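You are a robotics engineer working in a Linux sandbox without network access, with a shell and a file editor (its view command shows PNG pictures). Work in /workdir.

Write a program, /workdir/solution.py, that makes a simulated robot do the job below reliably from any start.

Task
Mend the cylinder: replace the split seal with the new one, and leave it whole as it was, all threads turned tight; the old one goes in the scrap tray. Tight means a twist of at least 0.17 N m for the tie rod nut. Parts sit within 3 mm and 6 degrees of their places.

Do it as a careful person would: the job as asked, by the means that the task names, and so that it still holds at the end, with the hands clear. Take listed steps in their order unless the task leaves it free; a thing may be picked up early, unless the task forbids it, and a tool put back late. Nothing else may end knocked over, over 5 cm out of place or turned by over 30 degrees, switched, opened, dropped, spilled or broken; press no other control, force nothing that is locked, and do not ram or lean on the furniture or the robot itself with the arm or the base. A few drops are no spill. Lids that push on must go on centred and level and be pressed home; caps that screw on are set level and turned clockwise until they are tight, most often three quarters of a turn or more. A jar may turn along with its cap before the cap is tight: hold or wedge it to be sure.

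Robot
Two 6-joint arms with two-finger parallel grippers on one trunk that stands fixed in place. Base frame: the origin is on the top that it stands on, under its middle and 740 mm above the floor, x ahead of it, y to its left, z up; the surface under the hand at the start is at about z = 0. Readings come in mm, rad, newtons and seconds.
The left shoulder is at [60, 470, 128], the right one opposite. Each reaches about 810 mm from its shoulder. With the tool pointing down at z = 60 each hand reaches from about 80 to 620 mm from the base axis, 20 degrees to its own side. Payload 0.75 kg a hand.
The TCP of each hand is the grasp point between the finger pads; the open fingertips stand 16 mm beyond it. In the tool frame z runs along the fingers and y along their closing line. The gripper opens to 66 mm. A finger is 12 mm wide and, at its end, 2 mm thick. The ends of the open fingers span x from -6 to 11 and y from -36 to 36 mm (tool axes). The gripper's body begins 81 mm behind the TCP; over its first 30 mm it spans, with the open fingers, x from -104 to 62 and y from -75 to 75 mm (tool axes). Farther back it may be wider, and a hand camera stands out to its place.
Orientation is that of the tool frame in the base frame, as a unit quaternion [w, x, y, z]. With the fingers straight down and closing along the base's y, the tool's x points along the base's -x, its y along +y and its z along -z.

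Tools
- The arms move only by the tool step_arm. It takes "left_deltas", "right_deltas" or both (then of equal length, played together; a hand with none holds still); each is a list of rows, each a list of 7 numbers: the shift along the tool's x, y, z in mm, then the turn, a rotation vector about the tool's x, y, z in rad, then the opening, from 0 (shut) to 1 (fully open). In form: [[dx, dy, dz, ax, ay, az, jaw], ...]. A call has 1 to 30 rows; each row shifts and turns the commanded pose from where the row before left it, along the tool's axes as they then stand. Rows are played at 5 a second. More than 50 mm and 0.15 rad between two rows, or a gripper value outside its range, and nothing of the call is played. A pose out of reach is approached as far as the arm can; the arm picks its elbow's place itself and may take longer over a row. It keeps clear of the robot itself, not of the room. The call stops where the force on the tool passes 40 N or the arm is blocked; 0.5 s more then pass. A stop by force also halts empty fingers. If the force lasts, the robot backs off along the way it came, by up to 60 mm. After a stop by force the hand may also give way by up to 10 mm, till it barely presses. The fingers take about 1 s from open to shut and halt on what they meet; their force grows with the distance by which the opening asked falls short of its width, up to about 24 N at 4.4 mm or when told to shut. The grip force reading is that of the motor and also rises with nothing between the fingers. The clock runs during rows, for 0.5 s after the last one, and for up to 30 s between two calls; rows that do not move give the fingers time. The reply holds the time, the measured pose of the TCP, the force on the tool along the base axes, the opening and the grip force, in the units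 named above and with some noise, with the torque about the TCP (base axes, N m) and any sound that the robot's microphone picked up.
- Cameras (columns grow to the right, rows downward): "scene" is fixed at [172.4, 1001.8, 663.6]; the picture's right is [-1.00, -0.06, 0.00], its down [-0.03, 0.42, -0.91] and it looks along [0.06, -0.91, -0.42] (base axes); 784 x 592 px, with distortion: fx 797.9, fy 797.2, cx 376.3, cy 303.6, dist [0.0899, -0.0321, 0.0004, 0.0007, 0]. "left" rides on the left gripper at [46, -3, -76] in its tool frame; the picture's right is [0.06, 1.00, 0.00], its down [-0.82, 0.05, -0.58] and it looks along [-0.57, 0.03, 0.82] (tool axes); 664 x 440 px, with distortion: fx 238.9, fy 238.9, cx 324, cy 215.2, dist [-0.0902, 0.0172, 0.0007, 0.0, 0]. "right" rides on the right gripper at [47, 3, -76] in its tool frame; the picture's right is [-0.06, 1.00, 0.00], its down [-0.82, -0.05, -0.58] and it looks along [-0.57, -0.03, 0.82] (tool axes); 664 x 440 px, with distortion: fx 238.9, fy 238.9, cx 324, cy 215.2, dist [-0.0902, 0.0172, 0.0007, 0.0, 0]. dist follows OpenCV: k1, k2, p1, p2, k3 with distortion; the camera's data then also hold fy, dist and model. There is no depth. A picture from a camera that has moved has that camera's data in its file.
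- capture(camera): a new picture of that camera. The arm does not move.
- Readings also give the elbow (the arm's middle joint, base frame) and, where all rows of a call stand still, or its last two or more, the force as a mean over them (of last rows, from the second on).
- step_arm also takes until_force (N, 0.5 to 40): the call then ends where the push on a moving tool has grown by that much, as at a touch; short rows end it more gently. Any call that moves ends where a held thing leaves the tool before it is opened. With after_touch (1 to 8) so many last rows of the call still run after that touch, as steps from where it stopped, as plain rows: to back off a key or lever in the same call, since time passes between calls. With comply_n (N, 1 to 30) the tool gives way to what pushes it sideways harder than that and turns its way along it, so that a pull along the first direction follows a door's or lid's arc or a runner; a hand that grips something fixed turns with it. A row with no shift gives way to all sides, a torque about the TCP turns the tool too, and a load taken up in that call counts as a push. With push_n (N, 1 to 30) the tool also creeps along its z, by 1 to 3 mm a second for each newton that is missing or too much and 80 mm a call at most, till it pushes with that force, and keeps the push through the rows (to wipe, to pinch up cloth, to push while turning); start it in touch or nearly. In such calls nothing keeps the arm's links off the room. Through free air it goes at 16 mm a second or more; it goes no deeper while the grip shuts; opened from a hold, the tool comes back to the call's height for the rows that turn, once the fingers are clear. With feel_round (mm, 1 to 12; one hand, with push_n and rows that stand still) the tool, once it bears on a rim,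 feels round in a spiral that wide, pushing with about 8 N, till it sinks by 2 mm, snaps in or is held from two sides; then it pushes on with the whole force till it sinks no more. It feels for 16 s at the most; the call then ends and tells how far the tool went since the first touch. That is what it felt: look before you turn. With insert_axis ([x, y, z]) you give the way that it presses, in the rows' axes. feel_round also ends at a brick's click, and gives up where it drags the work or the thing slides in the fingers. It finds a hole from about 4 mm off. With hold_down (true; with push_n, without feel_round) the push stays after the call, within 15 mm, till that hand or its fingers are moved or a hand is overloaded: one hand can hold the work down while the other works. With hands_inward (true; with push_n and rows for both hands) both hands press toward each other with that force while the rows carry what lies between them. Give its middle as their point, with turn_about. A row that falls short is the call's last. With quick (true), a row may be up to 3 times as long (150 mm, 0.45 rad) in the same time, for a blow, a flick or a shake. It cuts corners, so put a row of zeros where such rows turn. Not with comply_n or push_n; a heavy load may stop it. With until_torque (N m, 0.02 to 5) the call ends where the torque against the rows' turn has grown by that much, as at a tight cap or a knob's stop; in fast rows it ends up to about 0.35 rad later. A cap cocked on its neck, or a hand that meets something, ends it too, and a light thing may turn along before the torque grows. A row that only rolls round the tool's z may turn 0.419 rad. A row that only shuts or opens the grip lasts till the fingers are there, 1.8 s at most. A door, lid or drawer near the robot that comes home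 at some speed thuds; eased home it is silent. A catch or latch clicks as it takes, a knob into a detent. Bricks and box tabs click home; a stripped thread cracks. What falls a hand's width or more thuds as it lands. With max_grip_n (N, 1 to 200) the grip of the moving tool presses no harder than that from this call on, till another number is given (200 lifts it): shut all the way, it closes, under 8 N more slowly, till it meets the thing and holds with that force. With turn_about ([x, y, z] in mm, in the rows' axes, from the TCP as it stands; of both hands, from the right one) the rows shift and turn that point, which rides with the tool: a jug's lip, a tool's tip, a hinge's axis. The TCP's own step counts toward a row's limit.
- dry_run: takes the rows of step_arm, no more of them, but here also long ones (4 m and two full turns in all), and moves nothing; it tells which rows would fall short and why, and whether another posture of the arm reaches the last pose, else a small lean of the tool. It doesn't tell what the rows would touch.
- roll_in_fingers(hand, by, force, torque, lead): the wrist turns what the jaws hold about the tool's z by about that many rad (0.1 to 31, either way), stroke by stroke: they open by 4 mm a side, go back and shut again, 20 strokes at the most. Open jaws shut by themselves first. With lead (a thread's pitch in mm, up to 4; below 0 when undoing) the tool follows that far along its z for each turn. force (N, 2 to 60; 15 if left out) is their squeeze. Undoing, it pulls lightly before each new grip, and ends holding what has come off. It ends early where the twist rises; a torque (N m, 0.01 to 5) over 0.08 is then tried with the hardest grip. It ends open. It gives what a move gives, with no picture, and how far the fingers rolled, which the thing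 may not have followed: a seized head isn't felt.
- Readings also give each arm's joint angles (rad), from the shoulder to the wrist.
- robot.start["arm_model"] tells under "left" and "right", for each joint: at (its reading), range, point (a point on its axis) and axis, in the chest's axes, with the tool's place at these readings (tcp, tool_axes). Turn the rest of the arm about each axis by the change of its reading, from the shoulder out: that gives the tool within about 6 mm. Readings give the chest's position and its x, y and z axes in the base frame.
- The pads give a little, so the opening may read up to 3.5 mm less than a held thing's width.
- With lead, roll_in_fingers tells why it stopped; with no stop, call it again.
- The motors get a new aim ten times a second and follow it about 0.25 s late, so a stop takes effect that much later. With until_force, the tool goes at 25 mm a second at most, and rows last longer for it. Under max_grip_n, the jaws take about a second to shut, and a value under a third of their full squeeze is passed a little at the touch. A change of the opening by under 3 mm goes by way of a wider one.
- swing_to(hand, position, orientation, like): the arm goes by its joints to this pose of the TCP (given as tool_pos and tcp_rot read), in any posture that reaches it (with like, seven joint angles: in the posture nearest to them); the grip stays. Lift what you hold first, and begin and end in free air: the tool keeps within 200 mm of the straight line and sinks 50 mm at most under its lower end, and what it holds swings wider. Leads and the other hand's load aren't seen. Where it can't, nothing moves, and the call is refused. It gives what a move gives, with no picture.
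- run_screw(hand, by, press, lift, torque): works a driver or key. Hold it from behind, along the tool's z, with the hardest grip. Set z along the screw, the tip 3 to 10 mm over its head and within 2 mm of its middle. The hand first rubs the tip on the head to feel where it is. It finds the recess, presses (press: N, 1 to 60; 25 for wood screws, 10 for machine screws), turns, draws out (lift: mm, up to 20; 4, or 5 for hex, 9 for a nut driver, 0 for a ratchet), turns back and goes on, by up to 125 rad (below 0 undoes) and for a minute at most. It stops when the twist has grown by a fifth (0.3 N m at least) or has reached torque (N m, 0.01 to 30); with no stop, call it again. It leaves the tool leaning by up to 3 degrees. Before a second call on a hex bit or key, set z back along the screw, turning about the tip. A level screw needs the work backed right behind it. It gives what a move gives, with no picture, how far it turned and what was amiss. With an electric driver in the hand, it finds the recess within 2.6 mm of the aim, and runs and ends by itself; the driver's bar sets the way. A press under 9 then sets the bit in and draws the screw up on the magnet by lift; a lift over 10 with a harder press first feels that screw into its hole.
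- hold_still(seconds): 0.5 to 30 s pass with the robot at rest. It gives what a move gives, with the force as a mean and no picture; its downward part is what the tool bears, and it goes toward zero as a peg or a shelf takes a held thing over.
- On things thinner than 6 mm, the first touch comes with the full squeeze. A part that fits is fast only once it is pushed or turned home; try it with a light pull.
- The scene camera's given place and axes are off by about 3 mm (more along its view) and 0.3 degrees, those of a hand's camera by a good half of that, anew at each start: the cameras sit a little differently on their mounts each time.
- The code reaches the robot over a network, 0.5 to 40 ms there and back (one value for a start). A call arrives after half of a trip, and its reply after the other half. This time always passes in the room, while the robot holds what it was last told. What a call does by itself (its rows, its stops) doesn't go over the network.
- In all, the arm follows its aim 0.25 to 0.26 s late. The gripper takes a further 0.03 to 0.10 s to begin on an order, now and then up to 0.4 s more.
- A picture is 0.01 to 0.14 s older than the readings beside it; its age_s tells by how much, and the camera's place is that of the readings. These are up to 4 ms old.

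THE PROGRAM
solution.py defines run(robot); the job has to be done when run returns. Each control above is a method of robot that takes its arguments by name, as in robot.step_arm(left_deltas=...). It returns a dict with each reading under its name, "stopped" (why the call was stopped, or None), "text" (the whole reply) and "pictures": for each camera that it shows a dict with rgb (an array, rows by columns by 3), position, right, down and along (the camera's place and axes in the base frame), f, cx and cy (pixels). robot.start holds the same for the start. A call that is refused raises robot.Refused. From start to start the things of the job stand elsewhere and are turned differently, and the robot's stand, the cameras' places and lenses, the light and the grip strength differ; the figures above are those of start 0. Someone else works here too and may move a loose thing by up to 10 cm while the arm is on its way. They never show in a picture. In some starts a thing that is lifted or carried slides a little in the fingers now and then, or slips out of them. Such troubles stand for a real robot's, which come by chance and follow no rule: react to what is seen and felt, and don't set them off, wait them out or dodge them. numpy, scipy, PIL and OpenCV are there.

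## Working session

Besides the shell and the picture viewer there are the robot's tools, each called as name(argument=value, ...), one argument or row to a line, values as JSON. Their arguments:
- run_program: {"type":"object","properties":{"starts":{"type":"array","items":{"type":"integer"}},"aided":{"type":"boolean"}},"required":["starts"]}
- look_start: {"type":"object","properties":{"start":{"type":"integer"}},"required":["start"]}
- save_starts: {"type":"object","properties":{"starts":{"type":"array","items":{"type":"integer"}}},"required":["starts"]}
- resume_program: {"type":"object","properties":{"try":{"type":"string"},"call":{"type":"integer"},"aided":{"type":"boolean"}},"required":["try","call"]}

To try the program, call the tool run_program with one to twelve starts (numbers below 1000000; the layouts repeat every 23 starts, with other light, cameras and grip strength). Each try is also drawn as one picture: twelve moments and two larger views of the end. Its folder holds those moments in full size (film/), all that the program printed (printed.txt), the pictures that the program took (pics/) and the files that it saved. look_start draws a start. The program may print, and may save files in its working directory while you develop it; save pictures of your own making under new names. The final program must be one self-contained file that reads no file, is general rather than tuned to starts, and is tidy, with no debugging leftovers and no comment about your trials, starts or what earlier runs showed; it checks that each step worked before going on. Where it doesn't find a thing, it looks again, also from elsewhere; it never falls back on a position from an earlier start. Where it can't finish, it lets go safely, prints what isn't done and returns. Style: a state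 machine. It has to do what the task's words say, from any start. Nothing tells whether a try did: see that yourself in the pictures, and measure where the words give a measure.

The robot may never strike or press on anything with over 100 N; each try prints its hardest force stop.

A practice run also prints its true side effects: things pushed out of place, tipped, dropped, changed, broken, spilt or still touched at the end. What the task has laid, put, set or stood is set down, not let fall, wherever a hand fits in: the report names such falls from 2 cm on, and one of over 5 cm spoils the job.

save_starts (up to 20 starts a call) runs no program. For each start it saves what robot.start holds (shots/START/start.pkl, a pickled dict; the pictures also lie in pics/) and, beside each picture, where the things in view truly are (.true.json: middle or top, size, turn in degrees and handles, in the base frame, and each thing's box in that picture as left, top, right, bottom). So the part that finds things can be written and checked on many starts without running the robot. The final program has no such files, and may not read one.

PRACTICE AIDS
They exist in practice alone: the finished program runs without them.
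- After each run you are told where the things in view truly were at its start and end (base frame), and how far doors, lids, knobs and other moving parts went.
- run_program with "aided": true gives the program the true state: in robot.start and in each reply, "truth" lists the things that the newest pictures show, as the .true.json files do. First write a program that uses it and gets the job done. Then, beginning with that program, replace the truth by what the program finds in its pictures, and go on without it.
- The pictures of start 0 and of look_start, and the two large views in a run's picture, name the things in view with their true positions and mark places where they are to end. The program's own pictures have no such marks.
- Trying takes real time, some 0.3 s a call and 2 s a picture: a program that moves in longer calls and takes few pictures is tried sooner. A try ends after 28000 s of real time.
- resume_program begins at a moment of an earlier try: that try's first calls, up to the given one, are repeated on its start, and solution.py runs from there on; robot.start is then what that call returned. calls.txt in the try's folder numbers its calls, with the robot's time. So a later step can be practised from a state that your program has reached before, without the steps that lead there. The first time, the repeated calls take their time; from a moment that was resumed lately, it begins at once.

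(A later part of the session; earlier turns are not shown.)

View /workdir/v/a.png

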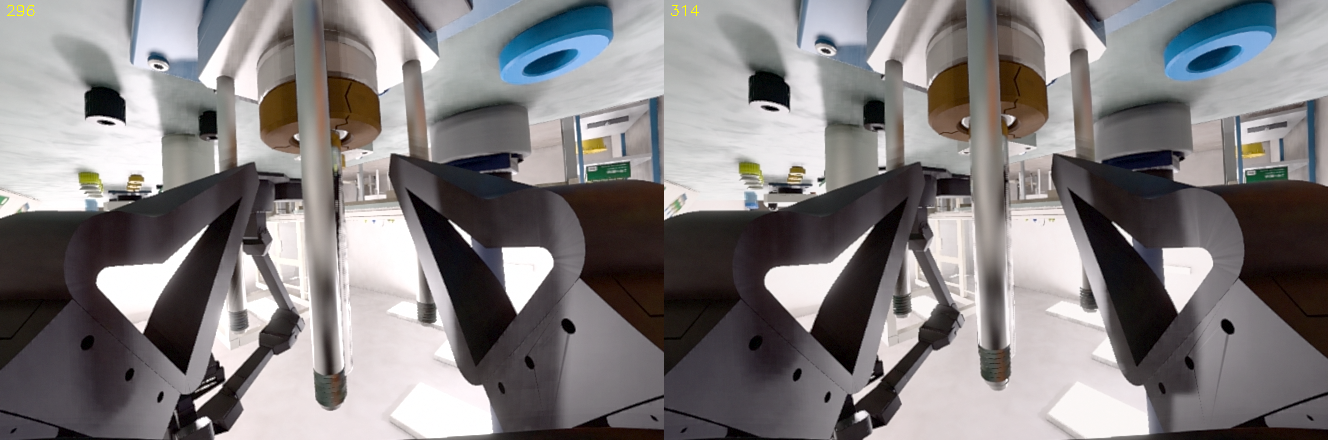

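```bash
cd /workdir; ls; wc -l src/*.py; cat src/i_job.py
```

```text
dev
pics
runs
shots
solution.py
src
start0
tools
v
   86 src/a_geometry.py
  321 src/b_vision.py
   61 src/c_models.py
  319 src/d_arm.py
   96 src/e_bench.py
   96 src/f_search.py
  321 src/g_cell.py
  176 src/h_plan.py
  406 src/i_job.py
 1882 total
# --------------------------------------------------------------------------------------
# The job, as a state machine
# --------------------------------------------------------------------------------------


class State(Enum):
    SURVEY = auto()     # find the cylinder, the new seal, the tray and the free room
    CHOOSE = auto()     # pick the part whose turn it is
    UNSCREW = auto()    # turn a nut off its thread
    GRIP = auto()       # take hold of a part on the cylinder
    LIFT = auto()       # lift the held part clear, and see where it is to go
    PARK = auto()       # set it down on the bench
    SCRAP = auto()      # lay it in the scrap tray
    FETCH = auto()      # pick a part up from the bench
    FIT = auto()        # put it on the cylinder
    SCREW = auto()      # run a nut down to its seat
    TIGHTEN = auto()    # turn a nut tight
    SEARCH = auto()     # look for a part that is not where it was
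    RECOVER = auto()    # get the hand free after a step that failed
    GIVE_UP = auto()
    FINISH = auto()
    DONE = auto()


class Job:
    OVER_ROD = 205.0            # the height of the tool at which the fingers pass over the piston rod
    SWING = 2.85                # how far the wrist turns each way in a stroke
    TIGHT, ENOUGH = 0.215, 0.3  # twists as read, with the wrist's friction: the least to accept, and the most to give
    PATIENCE, STEPS = 8, 400    # the most failures with one part, and the most steps in all

    def __init__(self, robot):
        self.cell = Cell(robot)
        self.planner = Planner(self.cell)
        self.part, self.surveyed, self.failures = None, False, []

    def run(self):
        state = State.SURVEY
        for _ in range(self.STEPS):
            state = self.step(state)
            if state is State.DONE:
                return
        self.step(State.GIVE_UP)
        self.step(State.FINISH)

    def step(self, state):
        """Does the work of one state and gives the next."""
        try:
            return getattr(self, state.name.lower())()
        except (Trouble, self.cell.robot.Refused) as trouble:
            print(f"{state.name.lower()}: {trouble}")
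            self.failures.append(self.part)
            if state in (State.GIVE_UP, State.FINISH):
                return State.FINISH if state is State.GIVE_UP else State.DONE
            return State.RECOVER if self.failures.count(self.part) < self.PATIENCE else State.GIVE_UP

    # Finding things

    def survey(self):
        cell = self.cell
        for arm in cell.arms:
            cell.hover(arm, 400, 300)
            if not arm.calibrate(View(cell.robot.start["pictures"][arm.side])) and not arm.calibrate(arm.look()):
                raise Trouble(f"the {arm.side} camera does not show its fingers")
        views = [View(cell.robot.capture(camera="scene")["pictures"]["scene"])]
        if not any(map(cell.see_cylinder, views)) and not any(cell.see_cylinder(arm.look()) for arm in cell.tour()):
            raise Trouble("the cylinder is not found")
        self.list_parts()
        views += [cell.sight(35) for _ in cell.tour()]
        self.new_seal.where = Where.LOST
        if not cell.see_standing(views, self.new_seal, 450) | cell.see_tray(views, cell.cylinder, 500):
            raise Trouble("neither the new seal nor the scrap tray is found")
        cell.map_bench(views)
        if cell.tray is None:
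            self.find_tray(cell.cylinder, 500)
        self.planner.reserve(self.old_seal, self.new_seal)
        self.surveyed = True
        return State.CHOOSE

    def list_parts(self):
        cylinder = self.cell.cylinder
        self.nuts = [Part(f"nut {k + 1}", NUT_KIND, cylinder, TIE_RODS[i]) for k, i in enumerate((0, 2, 1, 3))]
        self.head, self.barrel = Part("head", HEAD_KIND, cylinder), Part("barrel", BARREL_KIND, cylinder)
        self.old_seal, self.new_seal = Part("split seal", OLD_SEAL_KIND, cylinder), Part("new seal", NEW_SEAL_KIND, cylinder)
        self.cell.parts = [*self.nuts, self.head, self.barrel, self.old_seal, self.new_seal]

    def views_around(self, place):
        """Views down on the bench, from over a place and from ever farther round it."""
        for offset in (np.zeros(2), *circle(130, 4), *circle(280, 8)):
            found = self.planner.viewpoint(pose([*offset, 0]) @ place)
            if found:
                arm, tool = found
                self.cell.use(arm)
                self.cell.travel(tool)
                yield self.cell.sight(20)

    def find_tray(self, around, reach):
        if not any(self.cell.see_tray([view], around, reach) for view in self.views_around(around)):
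            raise Trouble("the scrap tray is not found")

    def search(self):
        cell, part = self.cell, self.part
        for view in self.views_around(part.pose):
            if apart(part.pose, part.home) < 15:
                seen = cell.see_mounted(view, part, part.kind.rest)
                if seen is not None:
                    part.where, part.pose = Where.MOUNTED, raised(part.home, part.kind.rest)
                    return State.CHOOSE
            if cell.see_standing([view], part, 450):
                return State.CHOOSE
        raise Trouble(f"the {part.name} is not found")

    # The order of the work

    def pending(self):
        """The parts that still need work, in the order of the work, each with the state that begins it."""
        from_bench = {Where.ON_BENCH: State.FETCH, Where.LOST: State.SEARCH, Where.HELD: State.LIFT}
        work = [(part, State.SEARCH) for part in self.cell.parts if part.where is Where.LOST]
        if self.old_seal.where is Where.MOUNTED:
            work += [(nut, State.UNSCREW) for nut in self.nuts if nut.where is Where.MOUNTED]
            work += [(part, State.GRIP) for part in (self.head, self.barrel, self.old_seal) if part.where is Where.MOUNTED]
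        for part in (self.old_seal, self.new_seal, self.barrel, self.head, *self.nuts):
            if part.where in from_bench:
                work.append((part, from_bench[part.where]))
            elif part.kind is NUT_KIND and part.rise > 0:
                work.append((part, State.SCREW))
        return work + [(nut, State.TIGHTEN) for nut in self.nuts if not nut.tight]

    def choose(self):
        work = self.pending()
        if not work:
            return State.FINISH
        self.part, state = work[0]
        return state

    # Working at the cylinder

    def way_in(self, part, heading):
        """The tool's poses over the cylinder, and just clear of a part on it; a leaning hand comes from behind."""
        grip = part.grip(part.pose, heading)
        back = rot(Z * heading) @ X * (35 if part.kind.tilt > 0.5 else 0)
        return pose(Z * (self.OVER_ROD - grip[2, 3]) - back) @ grip, raised(grip, part.kind.clear)

    def reach_in(self, part):
        """Brings the open fingers round a part on the cylinder, unless they are there."""
        cell, arm = self.cell, self.cell.arm
        heading = yaw_of(arm.tool)
        if np.linalg.norm(difference(part.grip(part.pose, heading), arm.tool)[:3]) > 8:
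            grip = self.planner.removal(part)
            arm, heading = grip.arm, grip.heading
            cell.use(arm)
            arm.set_jaw(part.kind.opening)
            high, near = self.way_in(part, heading)
            cell.travel(high)
            cell.sight(20, needed=True)
            for share in (0.5, 1) if high[2, 3] - near[2, 3] > 60 else (1,):
                arm.move(between(high, near, share), 10)
                view = cell.sight(needed=True)
            if part.kind is NUT_KIND and part.rise > 0:
                self.measure(view, part)
            arm.settle(near, within=(0.9, 0.9, 6))
            arm.move(part.grip(part.pose, heading), 5, touching=True)
        arm.settle(part.grip(part.pose, heading), part.kind.pad)

    def measure(self, view, nut):
        """Takes from a view how far a nut stands over its seat."""
        seen = self.cell.see_mounted(view, nut, nut.rise, 4)
        if seen is not None:
            nut.pose = raised(nut.home, np.clip(seen[2, 3] - nut.home[2, 3], 0.1, THREAD))

    def draw_back(self, part):
        """Takes the open fingers off a part on the cylinder. Gives the view from just over it."""
        arm = self.cell.arm
        high, near = self.way_in(part, yaw_of(arm.tool))
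        arm.move(near, 6, touching=True)
        view = self.cell.sight()
        arm.move(high, 12)
        return view

    def regrip(self, nut, twist):
        """Turns the open fingers round a nut until the wrist has a twist, and shuts them on it."""
        arm = self.cell.arm
        arm.relax(nut.grip(nut.pose, yaw_of(arm.tool)))
        arm.roll(twist - arm.twist)
        arm.set_jaw(0)
        if not self.cell.holds(nut):
            raise Trouble(f"the fingers shut to {arm.opening:.0f} mm, not on {nut.name}")

    def unscrew(self):
        cell, nut = self.cell, self.part
        self.reach_in(nut)
        arm, rise, nut.tight = cell.arm, nut.rise, False
        for _ in range(12):
            self.regrip(nut, self.SWING)
            rise += arm.roll(-2 * self.SWING) * PITCH / (2 * np.pi)
            nut.pose = raised(nut.home, min(rise, THREAD))
            if rise > THREAD + 0.4:
                break
            arm.set_jaw(nut.kind.opening)
        cell.take(nut)
        start = arm.tool
        arm.move(raised(start, 11), 4, touching=True)
        if arm.tool[2, 3] < start[2, 3] + 5 or not cell.holds(nut):
            arm.move(start, 4, touching=True)
            cell.let_go(Where.MOUNTED, raised(nut.home, THREAD / 2), nut.kind.opening)
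            raise Trouble(f"{nut.name} is still on its thread")
        return State.LIFT

    def grip(self):
        self.reach_in(self.part)
        self.cell.sight()
        self.cell.take(self.part)
        return State.LIFT

    def lift(self):
        cell, part, arm = self.cell, self.part, self.cell.arm
        if apart(cell.load, part.home) < 12:
            heading = yaw_of(arm.tool)
            for rise in (*sorted(part.kind.gates)[:-1], part.kind.hover):
                if rise > cell.load[2, 3] - part.home[2, 3] + 8:
                    arm.move(part.carried_to(raised(part.home, rise), heading), 5, touching=True)
                    cell.sight()
        else:
            cell.rise(max(0, 40 - cell.load[2, 3]), 8)
            cell.sight()
        if part is self.old_seal:
            return State.SCRAP if self.planner.at_tray(part, arm) else State.PARK
        if self.old_seal.where is Where.MOUNTED or self.planner.fitting(part) is None:
            return State.PARK
        return State.FIT

    def fit(self):
        cell, part, arm, kind = self.cell, self.part, self.cell.arm, self.part.kind
        heading = self.planner.fitting(part)

        def goal(rise, offset=(0, 0)):
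            place = pose([*offset, rise]) @ part.home
            return part.carried_to(place, None if kind is HEAD_KIND else heading)

        def lowered_to(rise, offset):
            arm.move(goal(max(rise, kind.rest - 5), offset), 4, touching=True)
            return cell.load[2, 3] - part.home[2, 3]
        cell.travel(goal(kind.hover + 4))
        cell.sight(20, needed=True)
        for gate in kind.gates:
            for offset in (np.zeros(2), np.zeros(2), *circle(1.3, 4)):
                arm.move(goal(gate + 6, offset), 6, touching=gate != kind.gates[0])
                cell.sight(needed=True)
                arm.settle(goal(gate + 6, offset), part.in_hand[:3, 3], (0.6, 0.6, 3))
                if lowered_to(gate - 12, offset) < max(gate - 4, (gate + kind.rest) / 2):
                    break
            else:
                raise Trouble(f"the {part.name} does not go down past {gate:.0f} mm over its seat")
        if lowered_to(0 - 5, offset) > kind.rest + 2:
            arm.move(goal(kind.rest - 12), 3, touching=True)
        cell.sight()
        if cell.load[2, 3] - part.home[2, 3] > kind.rest + 2:
            raise Trouble(f"the {part.name} does not reach its seat")
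        cell.let_go(Where.MOUNTED, raised(part.home, kind.rest), kind.opening)
        if kind is not NUT_KIND:
            self.check_seated(self.draw_back(part), part)
        return State.CHOOSE

    def check_seated(self, view, part):
        seen = self.cell.see_mounted(view, part, 0)
        if seen is None or seen[2, 3] > part.home[2, 3] + 2.5:
            print(f"the {part.name} is not seen on its seat")

    def screw(self):
        cell, nut = self.cell, self.part
        self.reach_in(nut)
        arm = cell.arm
        for _ in range(9):
            self.regrip(nut, -self.SWING)
            turned = arm.roll(2 * self.SWING, until_torque=0.17)
            seated = bool(arm.stopped)
            nut.pose = raised(nut.home, max(0.1, nut.rise - turned * PITCH / (2 * np.pi)))
            arm.set_jaw(nut.kind.opening)
            if seated:
                break
        self.measure(self.draw_back(nut), nut)
        if nut.rise > 1.8:
            raise Trouble(f"{nut.name} has stopped {nut.rise:.1f} mm over its seat")
        nut.pose = nut.home
        return State.CHOOSE

    def tighten(self):
        """Turns a nut in small steps until the twist is enough or has stopped growing."""
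        cell, nut = self.cell, self.part
        self.reach_in(nut)
        arm, twists = cell.arm, []
        self.regrip(nut, -1.0)
        while arm.twist < self.SWING - 0.15 and sum(twist > 0.16 for twist in twists) < 6:
            arm.roll(0.1, pause=3)
            twists.append(arm.moment @ -arm.tool[:3, 2])
            if sum(twists[-2:]) / 2 > self.ENOUGH:
                break
        nut.tight = sum(sorted(twists)[-2:]) / 2 > self.TIGHT and cell.holds(nut)
        arm.set_jaw(nut.kind.opening)
        self.draw_back(nut)
        if not nut.tight:
            raise Trouble(f"the twist on {nut.name} has only reached {max(twists):.2f} N m")
        return State.CHOOSE

    # Working at the bench

    def park(self):
        cell, part, arm = self.cell, self.part, self.cell.arm
        place, heading = self.planner.parking(part)
        cell.travel(part.carried_to(raised(place, 25), heading))
        cell.sight()
        arm.move(part.carried_to(raised(place, -5), heading), 5, touching=True)
        if cell.load[2, 3] > 6 or not cell.holds(part):
            raise Trouble(f"the {part.name} does not come down on the bench")
        cell.let_go(Where.ON_BENCH, upright(cell.load), wide_opening(part))
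        cell.rise(part.kind.clear + 25)
        if not cell.see_standing([cell.sight()], part, 60):
            part.where = Where.LOST
        return State.CHOOSE

    def scrap(self):
        cell, seal, arm = self.cell, self.part, self.cell.arm
        grip = self.planner.at_tray(seal, arm)

        def goal(height):
            turned = pose(R=hand_axes(grip.heading, grip.tilt))
            hull = apply(turned @ seal.in_hand, seal.hull)
            return pose([*cell.tray[:2, 3] - hull[:, :2].mean(0), TRAY_FLOOR + height - hull[:, 2].min()]) @ turned
        cell.travel(goal(40))
        if not cell.tray_is_there(cell.sight()):
            cell.rise(60)
            self.find_tray(cell.tray, 200)
            return State.LIFT
        arm.move(goal(1), 5, touching=True)
        cell.let_go(Where.SCRAPPED, cell.load, FULL_OPENING)
        cell.rise(45)
        if not cell.see_in_tray(cell.sight(), seal):
            print("the split seal is not seen in the tray")
        return State.CHOOSE

    def fetch(self):
        cell, part = self.cell, self.part
        grip = self.planner.direct(part, part.pose) or self.planner.shifting(part)
        if not grip:
            raise Trouble(f"neither hand can get at the {part.name}")
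        arm, planned = grip.arm, part.pose

        def goal(height):
            return raised(part.grip(part.pose, grip.heading, grip.tilt), height)
        cell.use(arm)
        arm.set_jaw(wide_opening(part))
        cell.travel(goal(part.kind.clear + 35))
        for height in (part.kind.clear, None):
            if not cell.see_standing([cell.sight()], part, 130):
                part.where = Where.LOST
                return State.CHOOSE
            if apart(part.pose, planned) > 12:
                return State.CHOOSE
            if height:
                arm.move(goal(height), 8)
        arm.settle(goal(part.kind.clear), part.kind.pad, (0.9, 0.9, 6))
        arm.move(goal(0), 5, touching=True)
        arm.settle(goal(0), part.kind.pad, (0.7, 0.7, 2))
        cell.take(part)
        return State.LIFT

    # Ending

    def recover(self):
        cell, part, arm = self.cell, self.part, self.cell.arm
        if not self.surveyed:
            return State.SURVEY
        arm.relax()
        if cell.held and cell.holds(cell.held):
            return State.LIFT
        if cell.held:
            cell.let_go(Where.LOST, cell.load, part.kind.opening)
        arm.set_jaw(max(arm.jaw, part.kind.opening))
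        arm.move(raised(arm.tool, max(0, self.OVER_ROD - arm.tool[2, 3])), 8, touching=True)
        return State.CHOOSE

    def give_up(self):
        """Sets down what the hand holds, or lets go of it where it is if it is round the rods."""
        cell, part = self.cell, self.cell.held
        if part and apart(cell.load, part.home) < 12 and cell.load[2, 3] < part.home[2, 3] + part.kind.gates[0]:
            cell.let_go(Where.LOST, cell.load, part.kind.opening)
        elif part:
            self.park()
        elif self.part:
            cell.arm.set_jaw(max(cell.arm.jaw, self.part.kind.opening))
        return State.FINISH

    def finish(self):
        work = self.pending() if self.surveyed else []
        if not self.surveyed:
            print("Not done: the cylinder has not been touched.")
        elif work:
            print("Not done: " + ", ".join(f"{part.name} ({state.name.lower()})" for part, state in work))
        else:
            print("The cylinder has its new seal and is whole and tight; the split seal is in the scrap tray.")
        for arm in self.cell.arms if self.surveyed else ():
            self.cell.withdraw(arm)
        return State.DONE


def run(robot):
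    Job(robot).run()
```

```bash
cd /workdir; cat src/g_cell.py
```

```text
# --------------------------------------------------------------------------------------
# The parts, and what is known of the whole work place
# --------------------------------------------------------------------------------------


@dataclass(frozen=True, eq=False)
class Kind:
    """What a sort of part looks like, how it is held and how it goes on the cylinder."""
    solids: list
    looks: Pattern
    corners: np.ndarray     # its outline from above
    height: float
    seat: float             # the height of its foot on the cylinder
    width: float            # the opening that is read when it is held
    opening: float          # the opening with which the fingers pass it on the cylinder
    contact: float          # the height on it at which the pads hold
    pad: tuple              # the same point in the tool's frame
    tilt: float             # the lean of the hand
    slant: float            # the hand's heading on the cylinder, give or take quarter turns; None for any
    hover: float            # how far over its seat it is free
    gates: tuple            # how far over its seat it meets a narrow place
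    rest: float = 0.0       # how far over its seat it comes to rest when it is put on

    @property
    def clear(self):
        """How far over the grip the fingertips are clear of it."""
        return self.height - self.contact + 14


PAD = (3.5, 0, 10)
NUT_KIND = Kind(NUT, NUT_LOOKS, circle(11.5), 22, 132, 21.4, 28.7, 17, (0, 0, 10), 0.0, None, 34, (11,), 7)
HEAD_KIND = Kind(HEAD, HEAD_LOOKS, box(50, 50, 24), 40, 110, 29.6, 42, 32, PAD, 0.25, None, 78, (64, 49, 28.5))
BARREL_KIND = Kind(BARREL, BARREL_LOOKS, circle(28.5), 80, 34, 55.3, 66, 62, PAD, 0.15, 0.0, 153, (140, 72, 30))
NEW_SEAL_KIND, OLD_SEAL_KIND = (
    Kind(solids, looks, circle(24.5), 14, 50, 47.2, 57, 8.5, PAD, 0.97, np.pi / 4, 138, (124, 64, 15))
    for solids, looks in ((NEW_SEAL, NEW_SEAL_LOOKS), (OLD_SEAL, OLD_SEAL_LOOKS)))
WHOLE = (BASE + placed(BARREL, pose(Z * BARREL_KIND.seat)) + placed(HEAD, pose(Z * HEAD_KIND.seat))
         + [solid for corner in TIE_RODS for solid in placed(NUT, pose([*corner, NUT_KIND.seat]))])
FIXED_HULLS = (column(box(60, 80), 13), column(box(38, 54), 34), column(box(32, 32), 146), column(circle(8), 174))
MAST_HULLS = (column(circle(50), 110), column(box(80, 28, at=(-76, 0)), 440))
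TRAY_HULL, TRAY_FLOOR = column(box(66, 56), 22), 4.0
PITCH, THREAD = 1.25, 7.0       # of the nuts: rise per turn, and rise until they are off


class Where(Enum):
    MOUNTED = auto()
    HELD = auto()
    ON_BENCH = auto()
    SCRAPPED = auto()
    LOST = auto()


class Part:
    def __init__(self, name, kind, cylinder, at=(0, 0)):
        self.name, self.kind = name, kind
        self.home = self.pose = cylinder @ pose([*at, kind.seat])
        self.where = Where.MOUNTED
        self.hull = column(kind.corners, kind.height)
        self.in_hand = None     # its pose in the tool's frame while it is held
        self.heading = None     # that of the hand that set it down
        self.port = None        # the side of the head that has the port
        self.tight = kind is NUT_KIND

    @property
    def rise(self):
        return self.pose[2, 3] - self.home[2, 3]

    def grip(self, place, heading, tilt=None):
        """The tool's pose that grips the part where it stands at a place."""
        axes = hand_axes(heading, self.kind.tilt if tilt is None else tilt)
        return pose(apply(place, Z * self.kind.contact), axes) @ pose(-np.array(self.kind.pad))

    def carried_to(self, place, heading=None):
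        """The tool's pose that brings the held part to a place, turned there so that the hand has the heading."""
        tool = place @ inv(self.in_hand)
        if heading is None:
            return tool
        return pose(place[:3, 3], rot(Z * (heading - yaw_of(tool))) @ place[:3, :3]) @ inv(self.in_hand)


class Cell:
    """The arms, the bench and the parts: where all is, and the moves and looks that the job is made of."""

    def __init__(self, robot):
        self.robot = robot
        self.arms = [Arm(robot, side) for side in ("left", "right")]
        self.fixtures = Room()
        self.cylinder = self.tray = self.held = None
        self.parts = []

    def room(self, without=None):
        room = Room(self.fixtures.heights)
        if self.tray is not None and without is not self.tray:
            room.add(apply(self.tray, TRAY_HULL))
        for part in self.parts:
            if part is not without and part.where in (Where.MOUNTED, Where.ON_BENCH):
                room.add(apply(part.pose, part.hull))
            elif part.where is Where.LOST:
                room.add(apply(upright(part.pose), column(circle(150), part.kind.height + 20)))
        return room

    def map_bench(self, views):
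        """Maps all that stands on the bench and has no part in the job."""
        known = [MAST_HULLS[0], apply(self.cylinder, FIXED_HULLS[0])]
        known += [apply(part.pose, part.hull) for part in self.parts if part.where is Where.ON_BENCH]
        known += [] if self.tray is None else [apply(self.tray, TRAY_HULL)]
        self.fixtures.carve(views, known)
        for hull in (*MAST_HULLS, *(apply(self.cylinder, hull) for hull in FIXED_HULLS)):
            self.fixtures.add(hull)

    def assembly(self, without=None):
        """The solids of the cylinder as it now stands, in its own frame."""
        solids = BASE + placed(ROD, pose(Z * ROD_SEAT))
        for part in self.parts:
            if part is not without and part.where is Where.MOUNTED:
                solids = solids + placed(part.kind.solids, inv(self.cylinder) @ part.pose)
        return solids

    # Moving

    @staticmethod
    def lookout(arm, y=400, z=300):
        """A pose over the arm's own side of the bench, from which its camera looks at the middle."""
        side = np.sign(arm.chain.points[0][1])
        return pose([250, side * y, z], hand_axes(-side * np.pi / 2))

    def hover(self, arm, y, z):
        """Takes an arm from one of its lookouts, or from where it starts, straight to another."""
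        self.arm = arm
        arm.follow(arm.sweep(arm.angles, arm.posture(self.lookout(arm, y, z)), 30))

    def tour(self):
        """Leads each hand in over the middle of the bench and back, with halts for looking."""
        for arm in self.arms:
            for y, z in ((400, 300), (230, 290), (60, 280)):
                self.hover(arm, y, z)
                yield arm
            self.hover(arm, 400, 300)

    def withdraw(self, arm):
        self.arm = arm
        if np.linalg.norm(difference(self.lookout(arm), arm.tool)[:3]) > 25:
            self.travel(self.lookout(arm))

    def use(self, arm):
        """Makes this the working arm, with the other one out of its way."""
        for other in self.arms:
            if other is not arm:
                self.withdraw(other)
        self.arm = arm

    def route(self, goal):
        """A way for the hand straight up, across and straight down to the goal, no higher than is needed; or None."""
        arm, room, points = self.arm, self.room(), hand_points(self.arm.opening)
        if self.held:
            points = np.vstack([points, apply(self.held.in_hand, self.held.hull)])
        start, best, widest = arm.tool, None, 2.0
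        try:
            ups, downs = [arm.angles], [arm.posture(goal)]
        except OutOfReach:
            return None
        for level in np.arange(min(start[2, 3], goal[2, 3]), 340, 15):
            for ladder, foot in ((ups, start), (downs, goal)):
                if level > foot[2, 3] + 3 and arm.reaches(raised(foot, level - foot[2, 3]), ladder[-1]):
                    ladder += arm.line(ladder[-1], raised(foot, level - foot[2, 3]), 20)
            across = arm.sweep(ups[-1], downs[-1], 30)
            tools = [arm.tool_at(angles) for angles in (ups[-1], *across)]
            tools += [between(a, b, 0.5) for a, b in zip(tools, tools[1:])]
            gap = room.clearance(np.vstack([apply(tool, points) for tool in tools]))
            if gap > widest:
                best, widest = ups[1:] + across + downs[-2::-1], gap
            if gap >= 16:
                break
        return best

    def travel(self, goal):
        path = self.route(goal)
        if path is None:
            raise Trouble(f"the {self.arm.side} hand has no free way to {goal[:3, 3].round()}")
        self.arm.follow(path)

    def rise(self, height, pace=10):
        self.arm.move(raised(self.arm.tool, height), pace)

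    # Holding

    def holds(self, part):
        return abs(self.arm.opening - part.kind.width) < 3.5

    def take(self, part):
        """Shuts the fingers on a part."""
        arm = self.arm
        arm.relax()
        arm.set_jaw(0)
        if not self.holds(part):
            opening = arm.opening
            arm.set_jaw(part.kind.opening)
            raise Trouble(f"the fingers shut to {opening:.0f} mm, not on the {part.name}")
        part.in_hand = inv(arm.tool) @ part.pose
        part.in_hand[1, 3] -= apply(part.in_hand, Z * part.kind.contact)[1]
        part.where, self.held = Where.HELD, part

    def let_go(self, where, place, opening):
        part, self.held = self.held, None
        part.where, part.pose, part.heading = where, place, yaw_of(self.arm.tool)
        self.arm.relax()
        self.arm.set_jaw(opening)

    @property
    def load(self):
        """The pose of the held part."""
        return self.arm.tool @ self.held.in_hand

    # Looking

    def sight(self, search=8, needed=False):
        """Takes a picture with the working hand, and corrects by it where the hand and its load are."""
        view, others = self.arm.look(), []
        if self.held:
            if not self.holds(self.held):
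                raise Trouble(f"the {self.held.name} has left the fingers")
            self.see_load(view)
            others = [(self.held.kind.solids, self.load)]
        for reach in (search, 30) if needed else (search,):
            if self.arm.locate(view, self.assembly(), self.cylinder, others, reach):
                return view
        if needed:
            raise Trouble("the cylinder is not seen as it should be")
        return view

    def see_load(self, view):
        """Finds how the held part lies in the fingers, which changes when it slides."""
        part, tool, guess = self.held, self.arm.tool, self.load
        pad, others = apply(tool, part.kind.pad), [(self.assembly(), self.cylinder)]
        to_nudge = np.kron(np.eye(2), tool[:3, :3])
        to_nudge[:3, 3:] = -cross_matrix(guess[:3, 3] - pad) @ tool[:3, :3]

        def fit(spread, search, turn=0.0):
            start = nudged(guess, to_nudge @ [0, 0, 0, 0, turn, 0])
            return Fit([view], part.kind.solids, start, to_nudge @ np.diag(np.square(spread)) @ to_nudge.T, others, search)
        best = fit([1.5, 1, 1.5, 0.015, 0.02, 0.03], 8)
        if best.support < 0.6:
            slid = max((fit([5, 1, 5, 0.015, 0.06, 0.05], 24, turn) for turn in (0, -0.15, 0.15, -0.3, 0.3)),
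                       key=lambda f: f.support)
            best = slid if slid.support > best.support + 0.12 else best
        if best.support > 0.45:
            part.in_hand = inv(tool) @ best.pose

    def see_mounted(self, view, part, rise, spread=2.5):
        """The pose of a part on the cylinder, about so far over its seat; None if it is not there."""
        fit = Fit([view], part.kind.solids, raised(part.home, rise), [1, 1, spread, 0.02, 0.02, 0.02],
                  [(self.assembly(part), self.cylinder)], search=6)
        return fit.pose if fit.support > 0.5 and fit.count > 15 else None

    def see_cylinder(self, view):
        """Looks for the whole cylinder. From then on, places are reckoned from where this view shows it."""
        for score, guess in CYLINDER_LOOKS.candidates(view, np.array([280, 0]), 450):
            if score > CYLINDER_LOOKS.least:
                fit = Fit([view], WHOLE, guess, [8, 8, 3, 0.004, 0.004, 0.1], search=8)
                if fit.support > 0.55:
                    self.cylinder = upright(fit.pose)
                    view.camera = self.cylinder @ inv(fit.pose) @ view.camera
                    return True
        return False

    def see_tray(self, views, around, reach):
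        found = [TRAY_LOOKS.candidates(view, around[:2, 3], reach, 1)[0] for view in views]
        score, place = max(found, key=lambda candidate: candidate[0])
        if score > TRAY_LOOKS.least:
            self.tray = place
        return score > TRAY_LOOKS.least

    def tray_is_there(self, view):
        """Whether the view shows the tray's floor all round the place of its middle."""
        floor = np.vstack([circle(radius, 24) for radius in (15, 30, 42)])
        pixels = view.project(apply(self.tray, np.c_[floor, np.full(len(floor), TRAY_FLOOR)]))
        u, v = np.round(pixels[view.shows(pixels)]).astype(int).T
        layers = colour_layers(view)
        return len(u) > 15 and layers["orange"][v, u].mean() > 0.5 and layers["bench"][v, u].mean() < 0.15

    def see_in_tray(self, view, seal):
        fit = Fit([view], [Round(24, 0, 14, ANY, "th", bore=13)], raised(upright(seal.pose), TRAY_FLOOR),
                  [8, 8, 2, 0.03, 0.03, 0.001], search=30)
        return fit.support > 0.45 and fit.count > 20 and apart(fit.pose, self.tray) < 45

    def see_standing(self, views, part, reach):
        """Looks for a part on the bench, at its place and within reach of it. Tells whether it was found."""
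        kind = part.kind
        twins = [other.pose for other in self.parts
                 if other is not part and other.kind is kind and other.where is Where.ON_BENCH]

        def confirmed(view, guess):
            spread = [5, 5, 2.5, 0.015, 0.015, 0.12 if kind is HEAD_KIND else 0.001]
            fit = Fit([view], kind.solids, guess, spread, [(self.assembly(), self.cylinder)], search=14)
            if fit.support < 0.55 or fit.count < 20 or any(apart(fit.pose, twin) < 14 for twin in twins):
                return False
            turn = wrapped(4 * (yaw_of(fit.pose) - yaw_of(part.pose))) / 4
            part.pose, part.where = pose(fit.pose[:3, 3], rot(Z * (yaw_of(part.pose) + turn))), Where.ON_BENCH
            if kind is HEAD_KIND:
                self.see_port(view, part)
            return True
        if part.where is Where.ON_BENCH and confirmed(views[-1], upright(part.pose)):
            return True
        found = [(score, view, place) for view in views
                 for score, place in kind.looks.candidates(view, part.pose[:2, 3], reach, 5) if score > kind.looks.least]
        return any(confirmed(view, place) for _, view, place in sorted(found, key=lambda candidate: -candidate[0]))

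    @staticmethod
    def see_port(view, head):
        """Tells the four sides of the head apart by the blue collar of its port."""
        blue, shares = colour_layers(view)["blue"], []
        collar = np.mgrid[46:52, -7:8:2, 14:22:2].reshape(3, -1).T
        for side in range(4):
            pixels = view.project(apply(head.pose @ pose(R=rot(Z * side * np.pi / 2)), collar))
            u, v = np.round(pixels[view.shows(pixels)]).astype(int).T
            shares.append(blue[v, u].sum() / len(collar))
        side = int(np.argmax(shares))
        if shares[side] > 0.12 and sorted(shares)[-2] < 0.04:
            head.port = side if head.port is None else head.port
            head.pose = head.pose @ pose(R=rot(Z * (side - head.port) * np.pi / 2))
```

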